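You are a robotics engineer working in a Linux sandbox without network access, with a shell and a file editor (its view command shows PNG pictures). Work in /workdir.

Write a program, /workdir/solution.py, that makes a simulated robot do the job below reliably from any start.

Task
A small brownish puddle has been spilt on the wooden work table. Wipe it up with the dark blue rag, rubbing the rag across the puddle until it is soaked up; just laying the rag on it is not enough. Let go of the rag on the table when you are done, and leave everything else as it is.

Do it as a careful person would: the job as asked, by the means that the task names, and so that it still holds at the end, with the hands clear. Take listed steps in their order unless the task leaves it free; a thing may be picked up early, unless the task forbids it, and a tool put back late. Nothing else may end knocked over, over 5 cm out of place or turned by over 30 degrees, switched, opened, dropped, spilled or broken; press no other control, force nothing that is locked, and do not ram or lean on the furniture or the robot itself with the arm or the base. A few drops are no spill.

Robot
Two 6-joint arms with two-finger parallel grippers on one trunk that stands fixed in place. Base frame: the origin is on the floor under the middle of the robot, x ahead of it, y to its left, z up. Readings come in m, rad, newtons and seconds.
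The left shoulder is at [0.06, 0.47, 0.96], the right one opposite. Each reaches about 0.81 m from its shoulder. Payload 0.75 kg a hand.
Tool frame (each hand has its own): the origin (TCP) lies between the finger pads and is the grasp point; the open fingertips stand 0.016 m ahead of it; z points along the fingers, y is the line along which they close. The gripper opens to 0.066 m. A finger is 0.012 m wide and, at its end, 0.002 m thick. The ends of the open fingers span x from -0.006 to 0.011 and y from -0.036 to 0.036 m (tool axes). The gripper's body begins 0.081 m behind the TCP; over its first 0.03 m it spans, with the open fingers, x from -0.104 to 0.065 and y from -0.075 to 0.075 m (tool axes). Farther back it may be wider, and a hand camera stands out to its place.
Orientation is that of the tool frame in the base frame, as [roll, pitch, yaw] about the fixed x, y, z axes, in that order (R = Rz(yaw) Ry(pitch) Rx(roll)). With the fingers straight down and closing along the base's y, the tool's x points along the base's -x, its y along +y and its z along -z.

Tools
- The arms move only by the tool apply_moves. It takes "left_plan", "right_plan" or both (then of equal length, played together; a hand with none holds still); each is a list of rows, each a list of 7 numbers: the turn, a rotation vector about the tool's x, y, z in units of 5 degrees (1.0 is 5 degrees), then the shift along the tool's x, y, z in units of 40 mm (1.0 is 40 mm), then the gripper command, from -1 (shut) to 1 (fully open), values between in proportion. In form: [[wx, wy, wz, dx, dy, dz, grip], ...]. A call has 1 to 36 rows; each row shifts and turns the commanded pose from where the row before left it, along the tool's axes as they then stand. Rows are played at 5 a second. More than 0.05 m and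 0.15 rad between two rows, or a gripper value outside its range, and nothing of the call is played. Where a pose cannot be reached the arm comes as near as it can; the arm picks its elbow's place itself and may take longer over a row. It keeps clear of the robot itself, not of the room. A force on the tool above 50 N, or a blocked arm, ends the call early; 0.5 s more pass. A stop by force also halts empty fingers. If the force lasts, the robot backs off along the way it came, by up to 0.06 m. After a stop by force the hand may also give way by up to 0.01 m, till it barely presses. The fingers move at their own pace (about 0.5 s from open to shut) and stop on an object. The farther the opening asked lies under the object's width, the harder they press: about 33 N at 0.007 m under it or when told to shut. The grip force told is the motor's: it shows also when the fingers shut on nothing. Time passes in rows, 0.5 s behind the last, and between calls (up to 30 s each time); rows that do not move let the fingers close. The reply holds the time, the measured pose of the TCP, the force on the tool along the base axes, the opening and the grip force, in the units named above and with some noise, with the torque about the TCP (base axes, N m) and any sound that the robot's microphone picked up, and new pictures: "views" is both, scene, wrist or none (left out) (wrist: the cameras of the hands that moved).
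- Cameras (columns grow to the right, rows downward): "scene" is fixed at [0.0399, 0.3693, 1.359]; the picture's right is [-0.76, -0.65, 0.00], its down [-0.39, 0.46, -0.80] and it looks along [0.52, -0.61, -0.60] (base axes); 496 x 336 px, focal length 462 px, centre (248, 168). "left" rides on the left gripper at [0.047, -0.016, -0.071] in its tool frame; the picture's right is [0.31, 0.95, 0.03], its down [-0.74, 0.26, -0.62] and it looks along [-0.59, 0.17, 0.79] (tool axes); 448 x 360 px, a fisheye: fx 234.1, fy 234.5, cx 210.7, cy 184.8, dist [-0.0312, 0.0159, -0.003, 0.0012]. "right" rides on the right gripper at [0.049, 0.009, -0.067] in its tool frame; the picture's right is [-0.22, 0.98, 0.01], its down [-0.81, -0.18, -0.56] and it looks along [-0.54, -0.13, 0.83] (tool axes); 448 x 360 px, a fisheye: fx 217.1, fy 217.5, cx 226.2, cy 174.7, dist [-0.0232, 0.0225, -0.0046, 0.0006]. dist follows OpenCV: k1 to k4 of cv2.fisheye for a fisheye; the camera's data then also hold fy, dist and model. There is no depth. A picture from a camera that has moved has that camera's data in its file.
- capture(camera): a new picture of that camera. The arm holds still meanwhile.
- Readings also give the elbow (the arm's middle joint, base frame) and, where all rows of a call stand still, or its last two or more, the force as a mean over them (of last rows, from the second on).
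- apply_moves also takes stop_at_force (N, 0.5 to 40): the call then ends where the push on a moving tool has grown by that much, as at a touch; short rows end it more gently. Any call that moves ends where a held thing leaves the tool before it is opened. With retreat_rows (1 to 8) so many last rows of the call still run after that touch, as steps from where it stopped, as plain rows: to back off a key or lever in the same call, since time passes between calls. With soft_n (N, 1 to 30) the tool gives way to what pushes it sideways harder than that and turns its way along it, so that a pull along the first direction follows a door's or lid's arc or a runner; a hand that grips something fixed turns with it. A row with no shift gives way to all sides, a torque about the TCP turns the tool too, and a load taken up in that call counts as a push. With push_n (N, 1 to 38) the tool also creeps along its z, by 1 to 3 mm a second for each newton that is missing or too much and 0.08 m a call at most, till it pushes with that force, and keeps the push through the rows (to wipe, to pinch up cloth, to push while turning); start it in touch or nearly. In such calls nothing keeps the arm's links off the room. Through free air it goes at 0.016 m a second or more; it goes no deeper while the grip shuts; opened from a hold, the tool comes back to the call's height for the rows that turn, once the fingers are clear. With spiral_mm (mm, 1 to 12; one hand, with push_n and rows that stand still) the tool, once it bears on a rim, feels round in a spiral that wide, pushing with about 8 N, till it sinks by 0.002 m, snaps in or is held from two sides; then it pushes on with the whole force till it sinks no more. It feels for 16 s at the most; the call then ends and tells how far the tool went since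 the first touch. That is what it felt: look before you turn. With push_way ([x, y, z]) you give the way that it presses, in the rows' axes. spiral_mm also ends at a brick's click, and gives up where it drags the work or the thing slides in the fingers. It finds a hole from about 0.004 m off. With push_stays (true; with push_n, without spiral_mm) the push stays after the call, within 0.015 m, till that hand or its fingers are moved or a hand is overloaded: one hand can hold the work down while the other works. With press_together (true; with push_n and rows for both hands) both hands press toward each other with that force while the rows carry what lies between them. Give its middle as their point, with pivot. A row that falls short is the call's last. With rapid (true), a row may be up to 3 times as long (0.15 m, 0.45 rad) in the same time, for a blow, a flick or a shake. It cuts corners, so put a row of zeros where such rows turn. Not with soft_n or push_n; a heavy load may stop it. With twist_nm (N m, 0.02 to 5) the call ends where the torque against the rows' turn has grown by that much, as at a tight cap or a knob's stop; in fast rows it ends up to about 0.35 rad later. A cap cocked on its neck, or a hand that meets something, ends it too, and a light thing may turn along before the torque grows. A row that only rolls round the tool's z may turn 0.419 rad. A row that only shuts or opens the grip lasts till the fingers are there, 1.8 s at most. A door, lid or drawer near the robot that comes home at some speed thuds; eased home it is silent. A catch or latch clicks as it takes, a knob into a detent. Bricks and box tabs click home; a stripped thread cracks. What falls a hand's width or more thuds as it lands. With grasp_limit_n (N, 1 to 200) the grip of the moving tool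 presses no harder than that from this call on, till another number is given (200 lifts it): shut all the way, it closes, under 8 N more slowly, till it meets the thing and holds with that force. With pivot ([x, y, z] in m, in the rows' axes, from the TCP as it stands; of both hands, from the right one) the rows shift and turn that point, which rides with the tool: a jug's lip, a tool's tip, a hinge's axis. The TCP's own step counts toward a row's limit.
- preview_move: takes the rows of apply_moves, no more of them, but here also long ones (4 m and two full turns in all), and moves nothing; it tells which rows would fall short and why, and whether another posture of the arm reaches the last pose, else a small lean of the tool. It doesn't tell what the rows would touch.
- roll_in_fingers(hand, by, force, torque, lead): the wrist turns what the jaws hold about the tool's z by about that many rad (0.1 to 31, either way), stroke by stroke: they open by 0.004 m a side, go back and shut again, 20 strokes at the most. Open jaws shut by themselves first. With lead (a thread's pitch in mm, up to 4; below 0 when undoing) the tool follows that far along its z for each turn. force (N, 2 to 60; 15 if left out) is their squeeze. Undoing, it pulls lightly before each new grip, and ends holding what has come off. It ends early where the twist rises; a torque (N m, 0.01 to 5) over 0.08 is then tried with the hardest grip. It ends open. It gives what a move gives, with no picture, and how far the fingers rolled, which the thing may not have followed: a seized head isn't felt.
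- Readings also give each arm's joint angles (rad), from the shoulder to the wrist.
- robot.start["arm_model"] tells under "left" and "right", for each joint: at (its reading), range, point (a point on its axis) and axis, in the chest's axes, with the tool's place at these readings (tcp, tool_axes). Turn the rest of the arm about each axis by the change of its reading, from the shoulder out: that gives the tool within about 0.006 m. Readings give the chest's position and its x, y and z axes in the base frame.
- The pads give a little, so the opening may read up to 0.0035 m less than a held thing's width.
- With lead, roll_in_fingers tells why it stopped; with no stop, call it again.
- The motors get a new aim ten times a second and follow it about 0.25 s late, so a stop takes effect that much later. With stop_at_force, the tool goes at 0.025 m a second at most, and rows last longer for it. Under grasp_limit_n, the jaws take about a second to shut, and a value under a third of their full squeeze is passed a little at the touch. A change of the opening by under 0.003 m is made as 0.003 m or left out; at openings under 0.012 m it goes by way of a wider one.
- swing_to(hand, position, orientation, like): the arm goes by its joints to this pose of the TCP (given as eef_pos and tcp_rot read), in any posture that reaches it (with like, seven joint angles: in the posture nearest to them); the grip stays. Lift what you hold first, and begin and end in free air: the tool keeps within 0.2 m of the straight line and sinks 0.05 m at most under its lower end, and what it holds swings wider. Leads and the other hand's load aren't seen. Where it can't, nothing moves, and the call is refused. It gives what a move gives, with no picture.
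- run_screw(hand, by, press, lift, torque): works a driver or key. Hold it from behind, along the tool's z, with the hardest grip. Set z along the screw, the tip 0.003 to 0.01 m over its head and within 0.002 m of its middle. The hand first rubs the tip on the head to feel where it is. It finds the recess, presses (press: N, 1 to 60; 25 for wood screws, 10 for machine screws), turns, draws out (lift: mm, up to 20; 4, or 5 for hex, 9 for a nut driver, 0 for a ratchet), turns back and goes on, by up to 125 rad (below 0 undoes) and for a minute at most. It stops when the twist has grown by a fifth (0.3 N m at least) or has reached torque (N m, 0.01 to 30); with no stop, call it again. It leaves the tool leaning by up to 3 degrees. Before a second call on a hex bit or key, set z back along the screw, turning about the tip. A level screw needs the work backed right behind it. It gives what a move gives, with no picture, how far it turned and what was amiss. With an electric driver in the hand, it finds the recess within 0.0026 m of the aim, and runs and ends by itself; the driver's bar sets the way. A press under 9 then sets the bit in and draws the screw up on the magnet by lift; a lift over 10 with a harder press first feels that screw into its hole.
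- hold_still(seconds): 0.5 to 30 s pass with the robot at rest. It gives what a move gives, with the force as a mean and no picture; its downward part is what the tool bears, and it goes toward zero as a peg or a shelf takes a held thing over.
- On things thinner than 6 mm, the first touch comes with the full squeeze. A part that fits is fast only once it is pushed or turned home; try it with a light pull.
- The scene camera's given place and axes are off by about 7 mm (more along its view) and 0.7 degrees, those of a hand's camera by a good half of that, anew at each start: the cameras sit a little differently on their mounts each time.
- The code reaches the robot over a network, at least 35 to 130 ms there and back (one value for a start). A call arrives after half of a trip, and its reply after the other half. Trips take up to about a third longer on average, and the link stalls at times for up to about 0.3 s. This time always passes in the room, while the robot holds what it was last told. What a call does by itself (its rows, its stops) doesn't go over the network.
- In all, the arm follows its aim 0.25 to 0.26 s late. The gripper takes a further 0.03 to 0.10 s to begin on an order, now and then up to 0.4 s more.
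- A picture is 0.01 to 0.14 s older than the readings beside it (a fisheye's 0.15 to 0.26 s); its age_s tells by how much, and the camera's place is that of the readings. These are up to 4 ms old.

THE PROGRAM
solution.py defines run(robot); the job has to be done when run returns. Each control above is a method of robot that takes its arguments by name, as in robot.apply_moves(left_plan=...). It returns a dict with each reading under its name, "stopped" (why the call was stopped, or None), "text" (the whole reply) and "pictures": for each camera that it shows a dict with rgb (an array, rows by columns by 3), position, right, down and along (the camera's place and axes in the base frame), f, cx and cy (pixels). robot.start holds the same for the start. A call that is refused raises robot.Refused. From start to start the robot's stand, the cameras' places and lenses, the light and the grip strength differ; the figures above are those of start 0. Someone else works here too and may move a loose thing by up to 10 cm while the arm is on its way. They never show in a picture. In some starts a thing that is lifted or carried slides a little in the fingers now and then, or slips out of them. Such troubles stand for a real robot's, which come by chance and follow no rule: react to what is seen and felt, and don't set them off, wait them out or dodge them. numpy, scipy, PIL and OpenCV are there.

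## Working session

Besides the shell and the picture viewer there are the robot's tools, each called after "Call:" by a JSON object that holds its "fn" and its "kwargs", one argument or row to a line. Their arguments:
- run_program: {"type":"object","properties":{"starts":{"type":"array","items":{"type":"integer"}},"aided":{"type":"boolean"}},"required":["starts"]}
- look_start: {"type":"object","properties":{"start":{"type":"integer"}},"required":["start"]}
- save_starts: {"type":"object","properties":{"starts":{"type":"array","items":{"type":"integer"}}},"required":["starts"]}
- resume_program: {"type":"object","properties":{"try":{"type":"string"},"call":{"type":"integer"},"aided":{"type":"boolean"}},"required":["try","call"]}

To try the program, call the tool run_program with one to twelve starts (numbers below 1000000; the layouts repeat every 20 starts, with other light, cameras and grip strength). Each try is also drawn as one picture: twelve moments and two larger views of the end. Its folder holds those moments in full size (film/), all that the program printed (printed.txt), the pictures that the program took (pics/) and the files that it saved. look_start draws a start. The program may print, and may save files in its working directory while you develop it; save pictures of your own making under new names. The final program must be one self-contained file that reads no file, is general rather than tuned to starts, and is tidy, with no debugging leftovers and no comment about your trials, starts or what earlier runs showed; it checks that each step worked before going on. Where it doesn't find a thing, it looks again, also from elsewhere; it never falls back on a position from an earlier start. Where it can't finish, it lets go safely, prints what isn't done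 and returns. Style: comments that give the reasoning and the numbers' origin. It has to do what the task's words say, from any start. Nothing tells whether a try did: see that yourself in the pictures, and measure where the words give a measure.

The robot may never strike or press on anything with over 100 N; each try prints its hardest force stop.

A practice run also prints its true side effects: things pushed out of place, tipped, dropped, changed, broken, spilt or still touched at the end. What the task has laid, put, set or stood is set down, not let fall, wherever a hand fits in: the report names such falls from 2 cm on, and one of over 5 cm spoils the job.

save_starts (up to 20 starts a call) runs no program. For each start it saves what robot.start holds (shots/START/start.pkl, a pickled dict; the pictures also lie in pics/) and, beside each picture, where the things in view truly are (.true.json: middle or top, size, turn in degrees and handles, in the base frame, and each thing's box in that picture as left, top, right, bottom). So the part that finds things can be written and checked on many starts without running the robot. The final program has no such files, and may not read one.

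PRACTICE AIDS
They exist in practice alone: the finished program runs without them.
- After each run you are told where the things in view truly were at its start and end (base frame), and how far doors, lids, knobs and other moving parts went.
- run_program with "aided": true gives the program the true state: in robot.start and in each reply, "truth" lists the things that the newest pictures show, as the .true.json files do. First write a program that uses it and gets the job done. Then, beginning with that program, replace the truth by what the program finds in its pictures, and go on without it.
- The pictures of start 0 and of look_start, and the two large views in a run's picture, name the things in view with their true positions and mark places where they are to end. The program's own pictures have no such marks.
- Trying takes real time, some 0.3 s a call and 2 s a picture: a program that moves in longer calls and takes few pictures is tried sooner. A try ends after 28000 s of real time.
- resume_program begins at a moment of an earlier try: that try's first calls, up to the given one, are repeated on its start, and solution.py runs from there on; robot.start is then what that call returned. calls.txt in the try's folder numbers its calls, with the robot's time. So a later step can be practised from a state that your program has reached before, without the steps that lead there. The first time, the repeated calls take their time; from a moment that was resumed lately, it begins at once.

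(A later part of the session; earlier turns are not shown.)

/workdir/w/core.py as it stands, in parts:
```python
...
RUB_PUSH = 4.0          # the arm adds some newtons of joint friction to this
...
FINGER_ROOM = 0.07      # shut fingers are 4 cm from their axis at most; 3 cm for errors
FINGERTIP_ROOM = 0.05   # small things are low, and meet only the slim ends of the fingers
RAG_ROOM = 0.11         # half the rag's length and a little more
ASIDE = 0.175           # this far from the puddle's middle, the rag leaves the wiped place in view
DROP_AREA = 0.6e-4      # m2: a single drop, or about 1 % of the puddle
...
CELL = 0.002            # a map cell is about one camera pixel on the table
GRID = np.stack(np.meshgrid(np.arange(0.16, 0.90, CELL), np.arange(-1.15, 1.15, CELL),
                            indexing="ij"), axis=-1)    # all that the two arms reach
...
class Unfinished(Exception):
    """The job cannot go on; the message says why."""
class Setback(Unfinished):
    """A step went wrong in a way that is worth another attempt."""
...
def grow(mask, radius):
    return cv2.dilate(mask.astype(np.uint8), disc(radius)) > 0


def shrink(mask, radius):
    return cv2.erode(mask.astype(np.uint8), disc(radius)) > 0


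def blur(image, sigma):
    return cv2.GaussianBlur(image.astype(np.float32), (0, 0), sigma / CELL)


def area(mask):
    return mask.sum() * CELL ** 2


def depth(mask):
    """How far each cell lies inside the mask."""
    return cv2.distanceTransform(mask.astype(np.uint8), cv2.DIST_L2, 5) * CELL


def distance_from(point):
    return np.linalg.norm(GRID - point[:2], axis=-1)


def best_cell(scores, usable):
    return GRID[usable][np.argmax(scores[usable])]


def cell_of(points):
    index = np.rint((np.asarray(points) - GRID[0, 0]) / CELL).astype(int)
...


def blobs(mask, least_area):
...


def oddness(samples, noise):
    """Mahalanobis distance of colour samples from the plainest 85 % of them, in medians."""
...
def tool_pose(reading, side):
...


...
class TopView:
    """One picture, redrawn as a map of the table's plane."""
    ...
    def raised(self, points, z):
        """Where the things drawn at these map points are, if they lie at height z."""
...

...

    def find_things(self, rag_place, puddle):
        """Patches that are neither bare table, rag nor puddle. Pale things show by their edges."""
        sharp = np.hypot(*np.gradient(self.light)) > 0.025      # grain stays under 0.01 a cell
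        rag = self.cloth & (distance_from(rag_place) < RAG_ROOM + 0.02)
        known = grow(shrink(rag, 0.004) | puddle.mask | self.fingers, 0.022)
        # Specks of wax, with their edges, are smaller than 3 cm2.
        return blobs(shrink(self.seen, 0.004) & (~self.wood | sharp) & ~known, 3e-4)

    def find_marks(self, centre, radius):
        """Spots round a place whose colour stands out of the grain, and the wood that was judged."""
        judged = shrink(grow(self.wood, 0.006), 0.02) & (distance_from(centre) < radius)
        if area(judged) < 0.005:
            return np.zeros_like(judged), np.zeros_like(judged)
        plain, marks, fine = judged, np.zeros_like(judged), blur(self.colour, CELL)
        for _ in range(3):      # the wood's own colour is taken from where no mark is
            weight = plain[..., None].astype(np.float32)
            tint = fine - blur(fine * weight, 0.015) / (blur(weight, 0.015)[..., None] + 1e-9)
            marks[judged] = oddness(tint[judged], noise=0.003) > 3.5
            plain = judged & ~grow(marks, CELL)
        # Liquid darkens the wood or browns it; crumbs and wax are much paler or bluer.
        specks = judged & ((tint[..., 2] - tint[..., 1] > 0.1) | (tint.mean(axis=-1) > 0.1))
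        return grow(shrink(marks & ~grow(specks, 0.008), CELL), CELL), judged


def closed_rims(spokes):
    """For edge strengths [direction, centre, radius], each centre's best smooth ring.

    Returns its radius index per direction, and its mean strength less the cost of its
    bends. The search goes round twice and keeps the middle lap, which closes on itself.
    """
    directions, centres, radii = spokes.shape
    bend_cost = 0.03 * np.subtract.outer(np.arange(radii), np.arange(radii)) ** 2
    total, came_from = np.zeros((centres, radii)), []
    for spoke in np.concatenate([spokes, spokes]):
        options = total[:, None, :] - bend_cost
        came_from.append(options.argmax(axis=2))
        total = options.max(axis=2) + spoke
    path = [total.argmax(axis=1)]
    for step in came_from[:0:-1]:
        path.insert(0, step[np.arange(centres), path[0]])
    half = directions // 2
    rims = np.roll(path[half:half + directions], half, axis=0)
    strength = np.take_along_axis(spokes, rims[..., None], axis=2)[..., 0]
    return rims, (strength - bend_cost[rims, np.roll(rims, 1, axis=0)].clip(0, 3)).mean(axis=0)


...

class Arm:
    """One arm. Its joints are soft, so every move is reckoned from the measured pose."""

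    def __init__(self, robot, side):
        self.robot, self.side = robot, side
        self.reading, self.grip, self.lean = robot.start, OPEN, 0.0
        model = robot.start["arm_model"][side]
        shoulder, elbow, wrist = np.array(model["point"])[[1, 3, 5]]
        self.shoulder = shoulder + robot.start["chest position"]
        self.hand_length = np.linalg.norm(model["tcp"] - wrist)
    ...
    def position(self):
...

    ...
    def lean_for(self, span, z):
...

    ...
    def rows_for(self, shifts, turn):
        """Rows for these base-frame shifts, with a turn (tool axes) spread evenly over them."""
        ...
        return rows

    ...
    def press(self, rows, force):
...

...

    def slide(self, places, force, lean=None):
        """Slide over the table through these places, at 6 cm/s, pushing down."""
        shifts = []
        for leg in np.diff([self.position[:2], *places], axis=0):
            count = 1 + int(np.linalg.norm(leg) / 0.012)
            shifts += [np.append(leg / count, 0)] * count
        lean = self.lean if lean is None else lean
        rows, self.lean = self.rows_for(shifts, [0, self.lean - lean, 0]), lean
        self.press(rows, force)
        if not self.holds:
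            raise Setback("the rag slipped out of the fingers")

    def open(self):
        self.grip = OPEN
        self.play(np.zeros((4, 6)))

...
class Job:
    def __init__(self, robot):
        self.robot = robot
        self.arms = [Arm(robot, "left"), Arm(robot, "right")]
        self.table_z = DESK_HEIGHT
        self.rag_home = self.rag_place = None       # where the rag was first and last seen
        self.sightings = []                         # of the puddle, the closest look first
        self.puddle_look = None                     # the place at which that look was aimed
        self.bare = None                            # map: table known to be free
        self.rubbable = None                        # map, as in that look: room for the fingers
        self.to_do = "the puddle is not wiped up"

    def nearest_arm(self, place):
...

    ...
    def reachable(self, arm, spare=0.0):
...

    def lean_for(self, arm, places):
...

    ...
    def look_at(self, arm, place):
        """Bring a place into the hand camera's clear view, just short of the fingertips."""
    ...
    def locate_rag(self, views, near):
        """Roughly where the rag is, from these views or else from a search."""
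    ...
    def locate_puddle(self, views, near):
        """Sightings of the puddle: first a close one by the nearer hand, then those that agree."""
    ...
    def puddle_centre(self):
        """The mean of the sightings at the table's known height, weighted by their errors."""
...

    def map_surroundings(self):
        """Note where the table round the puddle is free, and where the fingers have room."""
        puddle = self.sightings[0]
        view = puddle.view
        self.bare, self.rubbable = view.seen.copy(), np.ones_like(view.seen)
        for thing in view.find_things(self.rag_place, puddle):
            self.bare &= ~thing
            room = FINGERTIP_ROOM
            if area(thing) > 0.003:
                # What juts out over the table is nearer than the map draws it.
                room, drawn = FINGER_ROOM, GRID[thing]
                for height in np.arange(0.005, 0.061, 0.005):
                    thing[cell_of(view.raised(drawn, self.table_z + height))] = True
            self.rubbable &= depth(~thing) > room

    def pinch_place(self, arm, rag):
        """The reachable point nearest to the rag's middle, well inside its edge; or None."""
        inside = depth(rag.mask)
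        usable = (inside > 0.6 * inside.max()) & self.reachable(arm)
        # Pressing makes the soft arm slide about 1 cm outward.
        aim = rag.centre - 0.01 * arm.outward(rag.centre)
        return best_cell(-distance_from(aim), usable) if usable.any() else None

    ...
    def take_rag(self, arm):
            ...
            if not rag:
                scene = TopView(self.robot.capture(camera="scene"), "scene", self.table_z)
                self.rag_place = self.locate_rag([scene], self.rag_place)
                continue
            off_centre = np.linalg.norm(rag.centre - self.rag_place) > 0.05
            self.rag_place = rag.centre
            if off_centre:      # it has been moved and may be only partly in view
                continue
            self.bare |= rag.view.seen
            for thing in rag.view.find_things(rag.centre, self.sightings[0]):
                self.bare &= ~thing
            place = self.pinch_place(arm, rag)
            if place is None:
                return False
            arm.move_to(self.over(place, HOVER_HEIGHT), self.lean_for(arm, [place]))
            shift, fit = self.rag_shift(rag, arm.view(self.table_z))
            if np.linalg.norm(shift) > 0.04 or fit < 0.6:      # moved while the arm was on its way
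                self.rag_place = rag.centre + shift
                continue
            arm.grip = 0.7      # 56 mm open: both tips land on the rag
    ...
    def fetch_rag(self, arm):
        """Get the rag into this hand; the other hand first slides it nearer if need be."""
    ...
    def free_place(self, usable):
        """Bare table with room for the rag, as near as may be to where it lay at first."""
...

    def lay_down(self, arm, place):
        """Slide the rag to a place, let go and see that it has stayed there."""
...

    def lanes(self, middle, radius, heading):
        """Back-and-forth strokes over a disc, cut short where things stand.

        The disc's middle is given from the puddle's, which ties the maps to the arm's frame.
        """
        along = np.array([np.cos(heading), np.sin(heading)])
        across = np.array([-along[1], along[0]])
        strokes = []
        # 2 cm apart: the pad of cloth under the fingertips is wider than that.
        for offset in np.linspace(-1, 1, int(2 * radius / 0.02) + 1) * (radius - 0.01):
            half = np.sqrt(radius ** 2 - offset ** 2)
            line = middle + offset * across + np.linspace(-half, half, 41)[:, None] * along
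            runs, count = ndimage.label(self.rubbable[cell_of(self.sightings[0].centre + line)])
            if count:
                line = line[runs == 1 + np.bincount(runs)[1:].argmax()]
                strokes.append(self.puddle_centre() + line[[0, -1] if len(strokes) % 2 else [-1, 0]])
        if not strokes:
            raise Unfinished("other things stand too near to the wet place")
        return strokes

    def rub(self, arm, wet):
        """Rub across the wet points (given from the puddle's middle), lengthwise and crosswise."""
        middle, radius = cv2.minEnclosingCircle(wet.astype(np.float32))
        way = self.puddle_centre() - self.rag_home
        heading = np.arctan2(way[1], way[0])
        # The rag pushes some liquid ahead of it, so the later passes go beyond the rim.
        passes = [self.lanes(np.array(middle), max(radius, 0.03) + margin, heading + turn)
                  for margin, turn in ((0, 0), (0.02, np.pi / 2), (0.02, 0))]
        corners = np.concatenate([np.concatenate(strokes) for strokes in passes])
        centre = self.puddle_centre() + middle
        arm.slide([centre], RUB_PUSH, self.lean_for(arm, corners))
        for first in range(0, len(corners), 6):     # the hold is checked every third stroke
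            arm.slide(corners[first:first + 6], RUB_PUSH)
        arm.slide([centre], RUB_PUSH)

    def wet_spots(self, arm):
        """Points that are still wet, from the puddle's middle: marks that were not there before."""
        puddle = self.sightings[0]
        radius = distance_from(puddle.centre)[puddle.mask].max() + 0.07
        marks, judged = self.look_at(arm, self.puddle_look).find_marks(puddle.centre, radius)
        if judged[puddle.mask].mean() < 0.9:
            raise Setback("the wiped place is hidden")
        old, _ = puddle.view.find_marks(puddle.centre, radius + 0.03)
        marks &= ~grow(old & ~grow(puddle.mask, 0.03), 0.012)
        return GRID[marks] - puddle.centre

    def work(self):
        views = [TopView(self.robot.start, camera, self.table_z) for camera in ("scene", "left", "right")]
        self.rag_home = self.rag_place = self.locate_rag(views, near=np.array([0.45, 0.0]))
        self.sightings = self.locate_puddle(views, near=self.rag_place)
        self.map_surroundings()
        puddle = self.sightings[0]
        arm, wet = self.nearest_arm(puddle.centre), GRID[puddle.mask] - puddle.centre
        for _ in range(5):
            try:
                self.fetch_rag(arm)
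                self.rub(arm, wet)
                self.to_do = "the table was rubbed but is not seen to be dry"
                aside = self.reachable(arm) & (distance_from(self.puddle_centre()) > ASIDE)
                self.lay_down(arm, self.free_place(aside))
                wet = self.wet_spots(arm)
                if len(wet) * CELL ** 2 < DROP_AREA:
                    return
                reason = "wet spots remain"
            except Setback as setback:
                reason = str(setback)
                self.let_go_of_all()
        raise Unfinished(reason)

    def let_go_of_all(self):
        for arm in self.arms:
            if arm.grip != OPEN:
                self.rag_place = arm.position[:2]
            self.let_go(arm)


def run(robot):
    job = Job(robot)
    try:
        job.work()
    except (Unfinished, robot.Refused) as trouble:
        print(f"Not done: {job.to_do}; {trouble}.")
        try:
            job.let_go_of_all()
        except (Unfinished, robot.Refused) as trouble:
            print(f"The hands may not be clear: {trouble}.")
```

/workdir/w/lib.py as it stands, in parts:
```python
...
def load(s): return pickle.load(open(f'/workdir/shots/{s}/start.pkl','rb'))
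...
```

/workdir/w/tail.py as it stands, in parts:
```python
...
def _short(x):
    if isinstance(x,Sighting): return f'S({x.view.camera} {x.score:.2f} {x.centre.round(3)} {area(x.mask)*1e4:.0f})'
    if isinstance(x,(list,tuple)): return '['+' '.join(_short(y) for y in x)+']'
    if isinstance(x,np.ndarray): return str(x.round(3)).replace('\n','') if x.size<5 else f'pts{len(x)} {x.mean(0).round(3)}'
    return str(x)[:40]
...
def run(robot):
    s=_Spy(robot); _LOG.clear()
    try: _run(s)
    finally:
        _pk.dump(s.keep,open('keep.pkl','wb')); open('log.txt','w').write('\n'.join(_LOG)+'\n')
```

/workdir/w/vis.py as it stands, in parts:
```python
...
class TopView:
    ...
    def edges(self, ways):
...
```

View /workdir/w/o.png

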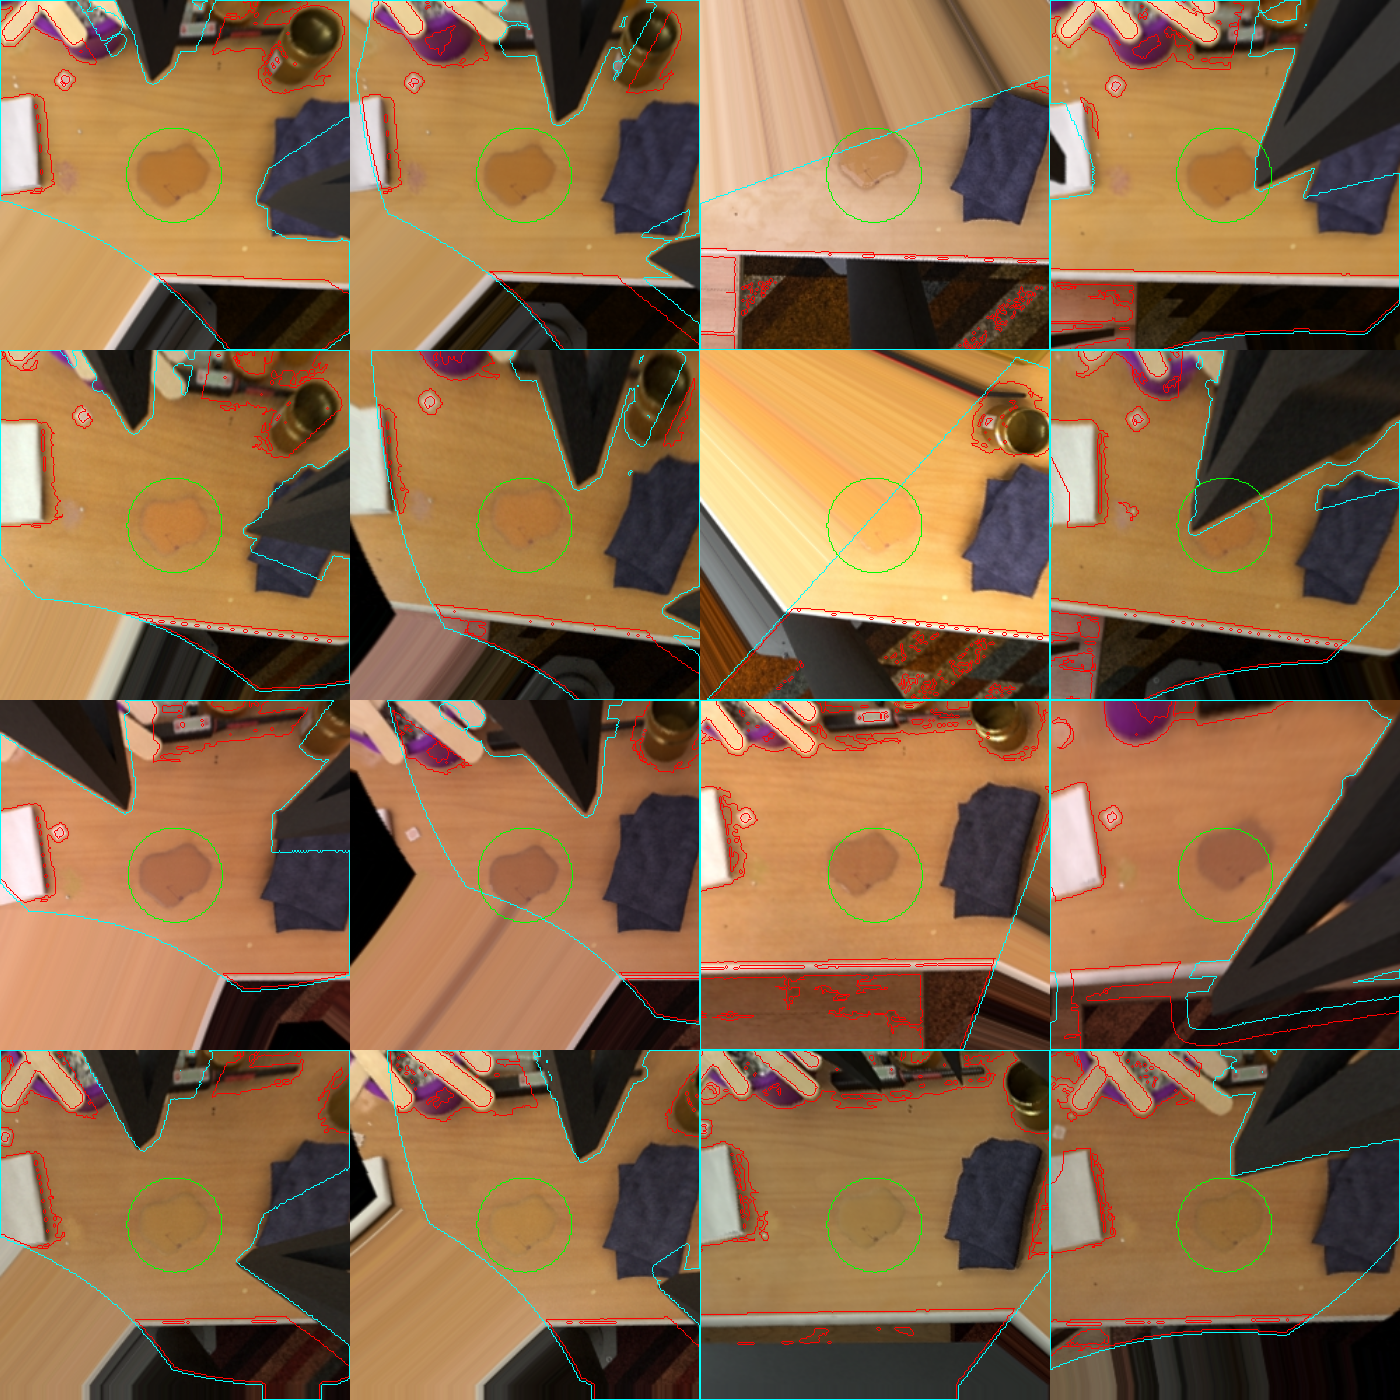

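```bash
cd /workdir/w && cp core.py core_v2.py && python3 - <<'E'
s=open('core.py').read()
def rep(a,b,new):
    global s
    i=s.index(a); j=s.index(b,i); s=s[:i]+new+s[j:]
rep('    def find_things(','def closed_rims','''    def find_things(self, rag_place, puddle):
        """Patches that are neither bare table, rag nor puddle. Pale things show by their edges."""
        sharp = np.hypot(*np.gradient(self.light)) > 0.025      # grain stays under 0.01 a cell
        known = puddle.mask | self.fingers
        for cloth in blobs(shrink(self.cloth, 0.004), 1e-4):
            if distance_from(rag_place)[cloth].min() < RAG_ROOM + 0.05:     # it may have been moved
                known = known | cloth
        # Specks of wax, with their edges, are smaller than 3 cm2.
        return blobs(shrink(self.seen, 0.004) & (~self.wood | sharp) & ~grow(known, 0.022), 3e-4)

    def find_marks(self, centre, radius):
        """Spots round a place whose colour stands out of the grain, and the wood that was judged."""
        top = shrink(grow(self.wood, 0.006), 0.012)
        # The wood next to the rag isn't judged, but its shade counts toward the wood's own colour.
        judged = shrink(top, 0.012) & (distance_from(centre) < radius)
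        marks, fine = np.zeros_like(top), blur(self.colour, CELL)
        if area(judged) < 0.005:
            return marks, marks
        for _ in range(3):      # the wood's own colour is taken from where no mark is
            weight = top & ~grow(marks, CELL)
            tint = fine - blur(fine * weight[..., None], 0.012) / (blur(weight, 0.012)[..., None] + 1e-9)
            marks[judged] = oddness(tint[judged], noise=0.003) > 3.5    # grain stays under 3
        # Specks of purple wax are 0.4 bluer than the wood, a wet patch 0.15 at most.
        wax = tint[..., 2] - tint[..., 1] > 0.25
        spots = [spot for spot in blobs(marks, DROP_AREA) if area(spot) > 6e-4 or not wax[spot].any()]
        return np.any([np.zeros_like(marks), *spots], axis=0), judged


''')
rep('    def map_surroundings(','    def pinch_place(','''    def note_things(self, view):
        """The things in a view; the map of bare table is brought up to date with them."""
        things = view.find_things(self.rag_place, self.sightings[0])
        self.bare |= view.seen & ~grow(view.fingers & ~view.cloth, 0.022)
        for thing in things:
            self.bare &= ~thing
        return things

    def map_surroundings(self, arm):
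        """Find where the hand may rub. A second look shows what the fingers hid in the first."""
        puddle = self.sightings[0]
        hidden = shrink(puddle.view.fingers, 0.02) & (distance_from(self.rag_place) > ASIDE)
        beyond = best_cell(-distance_from(puddle.centre), hidden)
        room = distance_from(puddle.centre) < 0.1
        for view in (puddle.view, self.look_at(arm, beyond)):
            for thing in self.note_things(view):
                # Beyond the puddle the hand only goes where the whole rag has room.
                room &= puddle.mask | (depth(~thing) > RAG_ROOM)
                if area(thing) > 0.003:
                    # A large thing may jut out over the table, nearer than the map draws it.
                    drawn = GRID[thing]
                    for height in np.arange(0.005, 0.061, 0.005):
                        thing[cell_of(view.raised(drawn, self.table_z + height))] = True
                    room &= depth(~thing) > FINGER_ROOM
        if not room[puddle.mask].any():
            raise Unfinished("other things stand too near to it")
        nearest = ndimage.distance_transform_edt(~room, return_distances=False, return_indices=True)
        self.nearest_room = GRID[tuple(nearest)] - puddle.centre

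''')
s=s.replace('''            self.bare |= rag.view.seen
            for thing in rag.view.find_things(rag.centre, self.sightings[0]):
                self.bare &= ~thing
''','''            self.note_things(rag.view)
''')
rep('    def lanes(','    def wet_spots(','''    def rub(self, arm, wet):
        """Rub across the wet part of the puddle's map: lengthwise, crosswise and lengthwise again."""
        middle, radius = cv2.minEnclosingCircle(GRID[wet].astype(np.float32))
        way = self.puddle_centre() - self.rag_home
        heading = np.arctan2(way[1], way[0])
        # The rag pushes some liquid ahead of it, so the later passes go beyond the rim.
        passes = [zigzag(max(radius, 0.03) + margin, heading + turn) + middle
                  for margin, turn in ((0, 0), (0.015, np.pi / 2), (0.015, 0))]
        path = self.puddle_centre() + self.nearest_room[cell_of(np.vstack([middle, *passes, middle]))]
        arm.slide(path[:1], RUB_PUSH, self.lean_for(arm, path))
        arm.slide(path[1:], RUB_PUSH)

''')
rep('    def wet_spots(','    def let_go_of_all(','''    def wet_spots(self, arm):
        """A map of what is still wet: marks round the puddle's place that were not there before."""
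        puddle = self.sightings[0]
        radius = distance_from(puddle.centre)[puddle.mask].max() + 0.06
        marks, judged = self.look_at(arm, self.puddle_look).find_marks(puddle.centre, radius)
        if judged[puddle.mask].mean() < 0.9:
            raise Setback("the wiped place is hidden")
        old, _ = puddle.view.find_marks(puddle.centre, radius + 0.03)
        return marks & ~grow(old & ~grow(puddle.mask, 0.03), 0.012)

    def work(self):
        views = [TopView(self.robot.start, camera, self.table_z) for camera in ("scene", "left", "right")]
        self.rag_home = self.rag_place = self.locate_rag(views, near=np.array([0.45, 0.0]))
        self.sightings = self.locate_puddle(views, near=self.rag_place)
        arm, wet = self.nearest_arm(self.puddle_look), self.sightings[0].mask
        self.map_surroundings(arm)
        for _ in range(5):
            try:
                self.fetch_rag(arm)
                self.rub(arm, wet)
                self.to_do = "the table was rubbed but is not seen to be dry"
                aside = self.reachable(arm) & (distance_from(self.puddle_centre()) > ASIDE)
                self.lay_down(arm, self.free_place(aside))
                wet = self.wet_spots(arm)
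                if area(wet) < 3 * DROP_AREA:
                    return
                reason = "wet spots remain"
            except Setback as setback:
                reason = str(setback)
                self.let_go_of_all()
        raise Unfinished(reason)

''')
s=s.replace('''        self.bare = None                            # map: table known to be free
        self.rubbable = None                        # map, as in that look: room for the fingers
''','''        self.bare = np.zeros(GRID.shape[:2], bool)  # map of the table that is known to be free
        self.nearest_room = None    # per map cell: the nearest place to rub, from the puddle's middle
''')
s=s.replace('''FINGERTIP_ROOM = 0.05   # small things are low, and meet only the slim ends of the fingers
''','')
s=s.replace('''class Arm:
''','''def zigzag(radius, heading):
    """Points, 5 mm apart, of strokes back and forth over a disc round the origin."""
    along = np.array([np.cos(heading), np.sin(heading)])
    across = np.array([-along[1], along[0]])
    corners = []
    # The strokes lie 2 cm apart: the pad of cloth under the fingertips is wider than that.
    for offset in np.linspace(-1, 1, int(2 * radius / 0.02) + 1) * (radius - 0.01):
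        half = np.sqrt(radius ** 2 - offset ** 2)
        corners += [offset * across + half * along, offset * across - half * along]
        along = -along
    return evenly_spaced(corners, 0.005)


def evenly_spaced(path, spacing):
    """Points along a path, from its start to its end, at most this far apart."""
    path = np.asarray(path)
    lengths = np.append(0, np.cumsum(np.linalg.norm(np.diff(path, axis=0), axis=1)))
    steps = np.linspace(0, lengths[-1], 2 + int(lengths[-1] / spacing))
    return np.column_stack([np.interp(steps, lengths, coordinate) for coordinate in path.T])


class Arm:
''')
rep('    def slide(','    def open(','''    def slide(self, places, force, lean=None):
        """Slide over the table through these places, at 6 cm/s, pushing down."""
        path = evenly_spaced([self.position[:2], *places], 0.012)[1:]
        tilt = 0 if lean is None else (lean - self.lean) / len(path)
        for part in np.array_split(path, 1 + len(path) // 30):      # the hold is checked every 6 s
            # Each call makes up, little by little, for what the last one fell short.
            shifts = np.diff(evenly_spaced([self.position[:2], *part], 0.012), axis=0)
            self.lean += tilt * len(part)
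            self.press(self.rows_for(np.pad(shifts, ((0, 0), (0, 1))), [0, -tilt * len(part), 0]), force)
            if not self.holds:
                raise Setback("the rag slipped out of the fingers")

''')
open('core.py','w').write(s)
E
grep -n "rubbable\|FINGERTIP" core.py
```

```text
(no output)
```

```bash
cd /workdir/w && python3 - <<'E'
s=open('core.py').read()
def rep(a,b,new):
    global s
    i=s.index(a); j=s.index(b,i); s=s[:i]+new+s[j:]
rep('    def slide(','    def open(','''    def slide(self, places, force, lean=None):
        """Slide over the table through these places, at 6 cm/s, pushing down."""
        steps = np.diff(evenly_spaced([self.position[:2], *places], 0.012), axis=0)
        lean = self.lean if lean is None else lean
        rows = self.rows_for([np.append(step, 0) for step in steps], [0, self.lean - lean, 0])
        self.lean = lean
        self.press(rows, force)
        if not self.holds:
            raise Setback("the rag slipped out of the fingers")

''')
s=s.replace('''        arm.slide(path[1:], RUB_PUSH)
''','''        for part in np.array_split(path, 1 + len(path) // 70):      # the hold is checked every 35 cm
            arm.slide(part, RUB_PUSH)
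''')
s=s.replace("view.seen & ~grow(view.fingers & ~view.cloth, 0.022)","view.seen & ~grow(view.fingers, 0.022)")
open('core.py','w').write(s)
t=open('tail.py').read()
t=t.replace("    if isinstance(x,np.ndarray): return","    if isinstance(x,np.ndarray) and x.dtype==bool: return f'mask {area(x)*1e4:.1f}cm2 '+(str(GRID[x].mean(0).round(3)) if x.any() else '')\n    if isinstance(x,np.ndarray): return")
t=t.replace("def run(robot):\n    s=_Spy","""_J=[]
_init=Job.__init__
def _i2(self,r): _init(self,r); _J.append(self)
Job.__init__=_i2
def run(robot):
    s=_Spy""")
t=t.replace("        _pk.dump(s.keep","        j=_J[-1]\n        if j.nearest_room is not None: np.savez_compressed('maps.npz',bare=j.bare,room=np.linalg.norm(j.nearest_room+j.sightings[0].centre-GRID,axis=-1)<1e-6,centre=j.sightings[0].centre,pc=j.puddle_centre(),z=j.table_z)\n        _pk.dump(s.keep")
open('tail.py','w').write(t)
E
cat > dry.py <<'E'
# dry run against recorded pictures, to catch slips of the pen
import pickle,sys,numpy as np
from scipy.spatial.transform import Rotation as R
exec(open('../solution.py').read())
K=pickle.load(open('../runs/009_start22/keep.pkl','rb'))
class Fake:
    class Refused(Exception): pass
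    start=K[0]
    def __init__(s): s.r=dict(K[0]); s.order=[1,2,2,3,4,5,6,7,8,9]
    def apply_moves(s,left_plan=None,right_plan=None,views=None,**k):
        h='left' if left_plan else 'right'; plan=left_plan or right_plan
        assert 0<len(plan)<=36
        p,A=tool_pose(s.r,h)
        for row in plan:
            assert len(row)==7 and np.linalg.norm(row[3:6])*0.04<=0.05 and np.linalg.norm(row[:3])*np.radians(5)<=0.15,row
            p=p+A@np.array(row[3:6])*0.04;A=A@R.from_rotvec(np.radians(5)*np.array(row[:3])).as_matrix()
        if 'push_n' in k: p[2]=0.761
        s.r=dict(s.r);s.r[h+'_eef_pos']=p.round(4).tolist();s.r[h+'_tcp_rot']=R.from_matrix(A).as_euler('xyz').round(3).tolist();s.r['stopped']=None;s.r['pictures']={};s.r['text']=''
        s.r[h+'_gripper_width']=0.008 if row[6]<0 else 0.066
        if views: s.r=dict(K[s.order.pop(0)])
        return s.r
import time;t=time.time();run(Fake());print(time.time()-t)
E
cat core.py tail.py > ../solution.py && python3 dry.py && cut -c1-110 log.txt | tail -70
```

```text
2.839233160018921
  find_rag -> S(left 0.57 [ 0.417 -0.112] 186)
  find_rag -> S(right 0.68 [ 0.409 -0.093] 147)
  locate_rag -> [ 0.42  -0.079]
  find_puddle -> S(scene 0.99 [0.4   0.095] 61)
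  find_puddle -> S(left 0.76 [0.399 0.079] 60)
  find_puddle -> S(right 0.77 [0.409 0.089] 58)
r t0.0 n15 pushNone [0.3299, -0.4698, 1.02] [-3.142, 0.0, -3.142] F[0.0, 1.2, 0.2] w0.066  [''] 
l t0.0 n10 pushNone [0.3711, 0.1086, 0.94] [-3.142, 0.0, 2.281] F[0.3, -0.9, 0.3] w0.066  [''] 
l t8.9 n2 pushNone [0.3708, 0.1104, 0.943] [3.138, -0.002, 2.284] F[-10.7, 12.4, -3.6] w0.066   PIC1
  find_puddle -> S(left 0.98 [0.39 0.09] 54)
  locate_puddle -> [S(left 0.98 [0.39 0.09] 54) S(scene 0.99 [0.4   0.095] 61)]
l t8.9 n7 pushNone [0.4867, 0.1342, 0.94] [3.142, 0.0, 2.475] F[-10.7, 12.4, -3.6] w0.066  [''] 
l t12.4 n2 pushNone [0.3534, 0.0018, 0.9392] [3.14, 0.007, 2.135] F[-13.9, 24.0, -6.2] w0.066   PIC2
l t12.4 n2 pushNone [0.3524, 0.0016, 0.94] [3.142, 0.0, 2.129] F[-13.9, 24.0, -6.2] w0.066  [''] 
l t12.4 n2 pushNone [0.3534, 0.0018, 0.9392] [3.14, 0.007, 2.135] F[-13.9, 24.0, -6.2] w0.066   PIC3
  find_rag -> S(left 0.91 [ 0.414 -0.096] 181)
  pinch_place -> [ 0.408 -0.088]
l t12.4 n9 pushNone [0.408, -0.088, 0.815] [-3.142, 0.397, 2.128] F[-13.9, 24.0, -6.2] w0.066  [''] 
l t15.8 n2 pushNone [0.4062, -0.0878, 0.8137] [3.14, 0.381, 2.119] F[-14.7, 22.7, 2.4] w0.066   PIC4
  rag_shift -> [[0.002 0.   ] 0.96338063]
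l t15.8 n8 push7.0 [0.4062, -0.0878, 0.761] [3.14, 0.381, 2.119] F[-14.7, 22.7, 2.4] w0.066  [''] 
l t15.8 n8 push7.0 [0.4062, -0.0878, 0.761] [3.14, 0.381, 2.119] F[-14.7, 22.7, 2.4] w0.066  [''] 
l t15.8 n6 push7.0 [0.4062, -0.0878, 0.761] [3.14, 0.381, 2.119] F[-14.7, 22.7, 2.4] w0.008  [''] 
  take_rag -> True
l t15.8 n16 push4.0 [0.394, 0.0927, 0.761] [3.14, -0.016, 2.12] F[-14.7, 22.7, 2.4] w0.008  [''] 
l t15.8 n30 push4.0 [0.382, 0.0487, 0.761] [3.14, -0.016, 2.12] F[-14.7, 22.7, 2.4] w0.008  [''] 
l t15.8 n31 push4.0 [0.398, 0.1267, 0.761] [3.14, -0.016, 2.12] F[-14.7, 22.7, 2.4] w0.008  [''] 
l t15.8 n21 push4.0 [0.366, 0.0887, 0.761] [3.14, -0.016, 2.12] F[-14.7, 22.7, 2.4] w0.008  [''] 
l t15.8 n18 push4.0 [0.372, 0.0427, 0.761] [3.14, -0.016, 2.12] F[-14.7, 22.7, 2.4] w0.008  [''] 
l t15.8 n31 push4.0 [0.406, 0.1407, 0.761] [3.14, -0.016, 2.12] F[-14.7, 22.7, 2.4] w0.008  [''] 
l t15.8 n24 push4.0 [0.374, 0.1127, 0.761] [3.14, -0.016, 2.12] F[-14.7, 22.7, 2.4] w0.008  [''] 
l t15.8 n29 push4.0 [0.394, 0.0927, 0.761] [3.14, -0.016, 2.12] F[-14.7, 22.7, 2.4] w0.008  [''] 
  rub -> None
  free_place -> [ 0.45  -0.074]
l t15.8 n15 push1.0 [0.45, -0.074, 0.761] [3.14, 0.447, 2.119] F[-14.7, 22.7, 2.4] w0.008  [''] 
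l t15.8 n4 pushNone [0.45, -0.074, 0.761] [3.14, 0.447, 2.119] F[-14.7, 22.7, 2.4] w0.066  [''] 
l t15.8 n5 pushNone [0.45, -0.074, 0.848] [3.14, 0.447, 2.119] F[-14.7, 22.7, 2.4] w0.066  [''] 
l t15.8 n8 pushNone [0.3721, 0.0137, 0.938] [3.142, 0.0, 2.171] F[-14.7, 22.7, 2.4] w0.066  [''] 
l t47.3 n2 pushNone [0.3624, 0.006, 0.9429] [3.14, 0.014, 2.152] F[13.4, -19.3, -0.4] w0.066   PIC5
  find_rag -> S(left 0.82 [ 0.437 -0.083] 156)
l t47.3 n6 pushNone [0.3711, 0.1086, 0.938] [-3.142, 0.0, 2.281] F[13.4, -19.3, -0.4] w0.066  [''] 
l t50.0 n2 pushNone [0.3694, 0.1083, 0.9438] [-3.133, -0.002, 2.274] F[13.7, -15.3, 0.6] w0.066   PIC6
  wet_spots -> mask 4.8cm2 [0.393 0.123]
l t50.0 n6 pushNone [0.3613, 0.0065, 0.938] [3.142, 0.0, 2.147] F[13.7, -15.3, 0.6] w0.066  [''] 
l t53.9 n2 pushNone [0.3616, 0.0071, 0.9409] [3.138, -0.005, 2.151] F[-14.8, 24.5, -5.9] w0.066   PIC7
  find_rag -> S(left 0.82 [ 0.437 -0.083] 157)
  pinch_place -> [ 0.432 -0.074]
l t53.9 n9 pushNone [0.432, -0.074, 0.813] [3.142, 0.405, 2.171] F[-14.8, 24.5, -5.9] w0.066  [''] 
l t57.3 n2 pushNone [0.4282, -0.0737, 0.8133] [3.142, 0.393, 2.164] F[-10.5, 14.8, 3.6] w0.066   PIC8
  rag_shift -> [[0. 0.] 0.95981777]
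l t57.3 n8 push7.0 [0.4282, -0.0737, 0.761] [-3.141, 0.393, 2.164] F[-10.5, 14.8, 3.6] w0.066  [''] 
l t57.3 n8 push7.0 [0.4282, -0.0737, 0.761] [-3.141, 0.393, 2.164] F[-10.5, 14.8, 3.6] w0.066  [''] 
l t57.3 n6 push7.0 [0.4282, -0.0737, 0.761] [-3.141, 0.393, 2.164] F[-10.5, 14.8, 3.6] w0.008  [''] 
  take_rag -> True
l t57.3 n18 push4.0 [0.394, 0.1307, 0.761] [-3.141, -0.012, 2.164] F[-10.5, 14.8, 3.6] w0.008  [''] 
l t57.3 n22 push4.0 [0.396, 0.1427, 0.761] [-3.141, -0.012, 2.164] F[-10.5, 14.8, 3.6] w0.008  [''] 
l t57.3 n21 push4.0 [0.402, 0.1147, 0.761] [-3.141, -0.012, 2.164] F[-10.5, 14.8, 3.6] w0.008  [''] 
l t57.3 n26 push4.0 [0.406, 0.1447, 0.761] [-3.141, -0.012, 2.164] F[-10.5, 14.8, 3.6] w0.008  [''] 
l t57.3 n20 push4.0 [0.394, 0.1307, 0.761] [-3.141, -0.012, 2.164] F[-10.5, 14.8, 3.6] w0.008  [''] 
  rub -> None
  free_place -> [ 0.452 -0.074]
l t57.3 n18 push1.0 [0.452, -0.074, 0.761] [-3.141, 0.457, 2.164] F[-10.5, 14.8, 3.6] w0.008  [''] 
l t57.3 n4 pushNone [0.452, -0.074, 0.761] [-3.141, 0.457, 2.164] F[-10.5, 14.8, 3.6] w0.066  [''] 
l t57.3 n5 pushNone [0.452, -0.074, 0.848] [-3.141, 0.457, 2.164] F[-10.5, 14.8, 3.6] w0.066  [''] 
l t57.3 n8 pushNone [0.3732, 0.0144, 0.938] [3.142, 0.0, 2.173] F[-10.5, 14.8, 3.6] w0.066  [''] 
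l t159.8 n2 pushNone [0.3595, 0.0049, 0.9443] [-3.14, 0.01, 2.14] F[8.8, -13.2, -2.7] w0.0657   PIC9
  find_rag -> S(left 0.76 [ 0.422 -0.076] 137)
l t159.8 n6 pushNone [0.3711, 0.1086, 0.938] [3.142, 0.0, 2.281] F[8.8, -13.2, -2.7] w0.066  [''] 
l t162.6 n2 pushNone [0.3691, 0.1066, 0.9444] [-3.138, 0.004, 2.274] F[14.0, -17.0, 0.7] w0.0657   PIC10
  wet_spots -> mask 0.0cm2 
```

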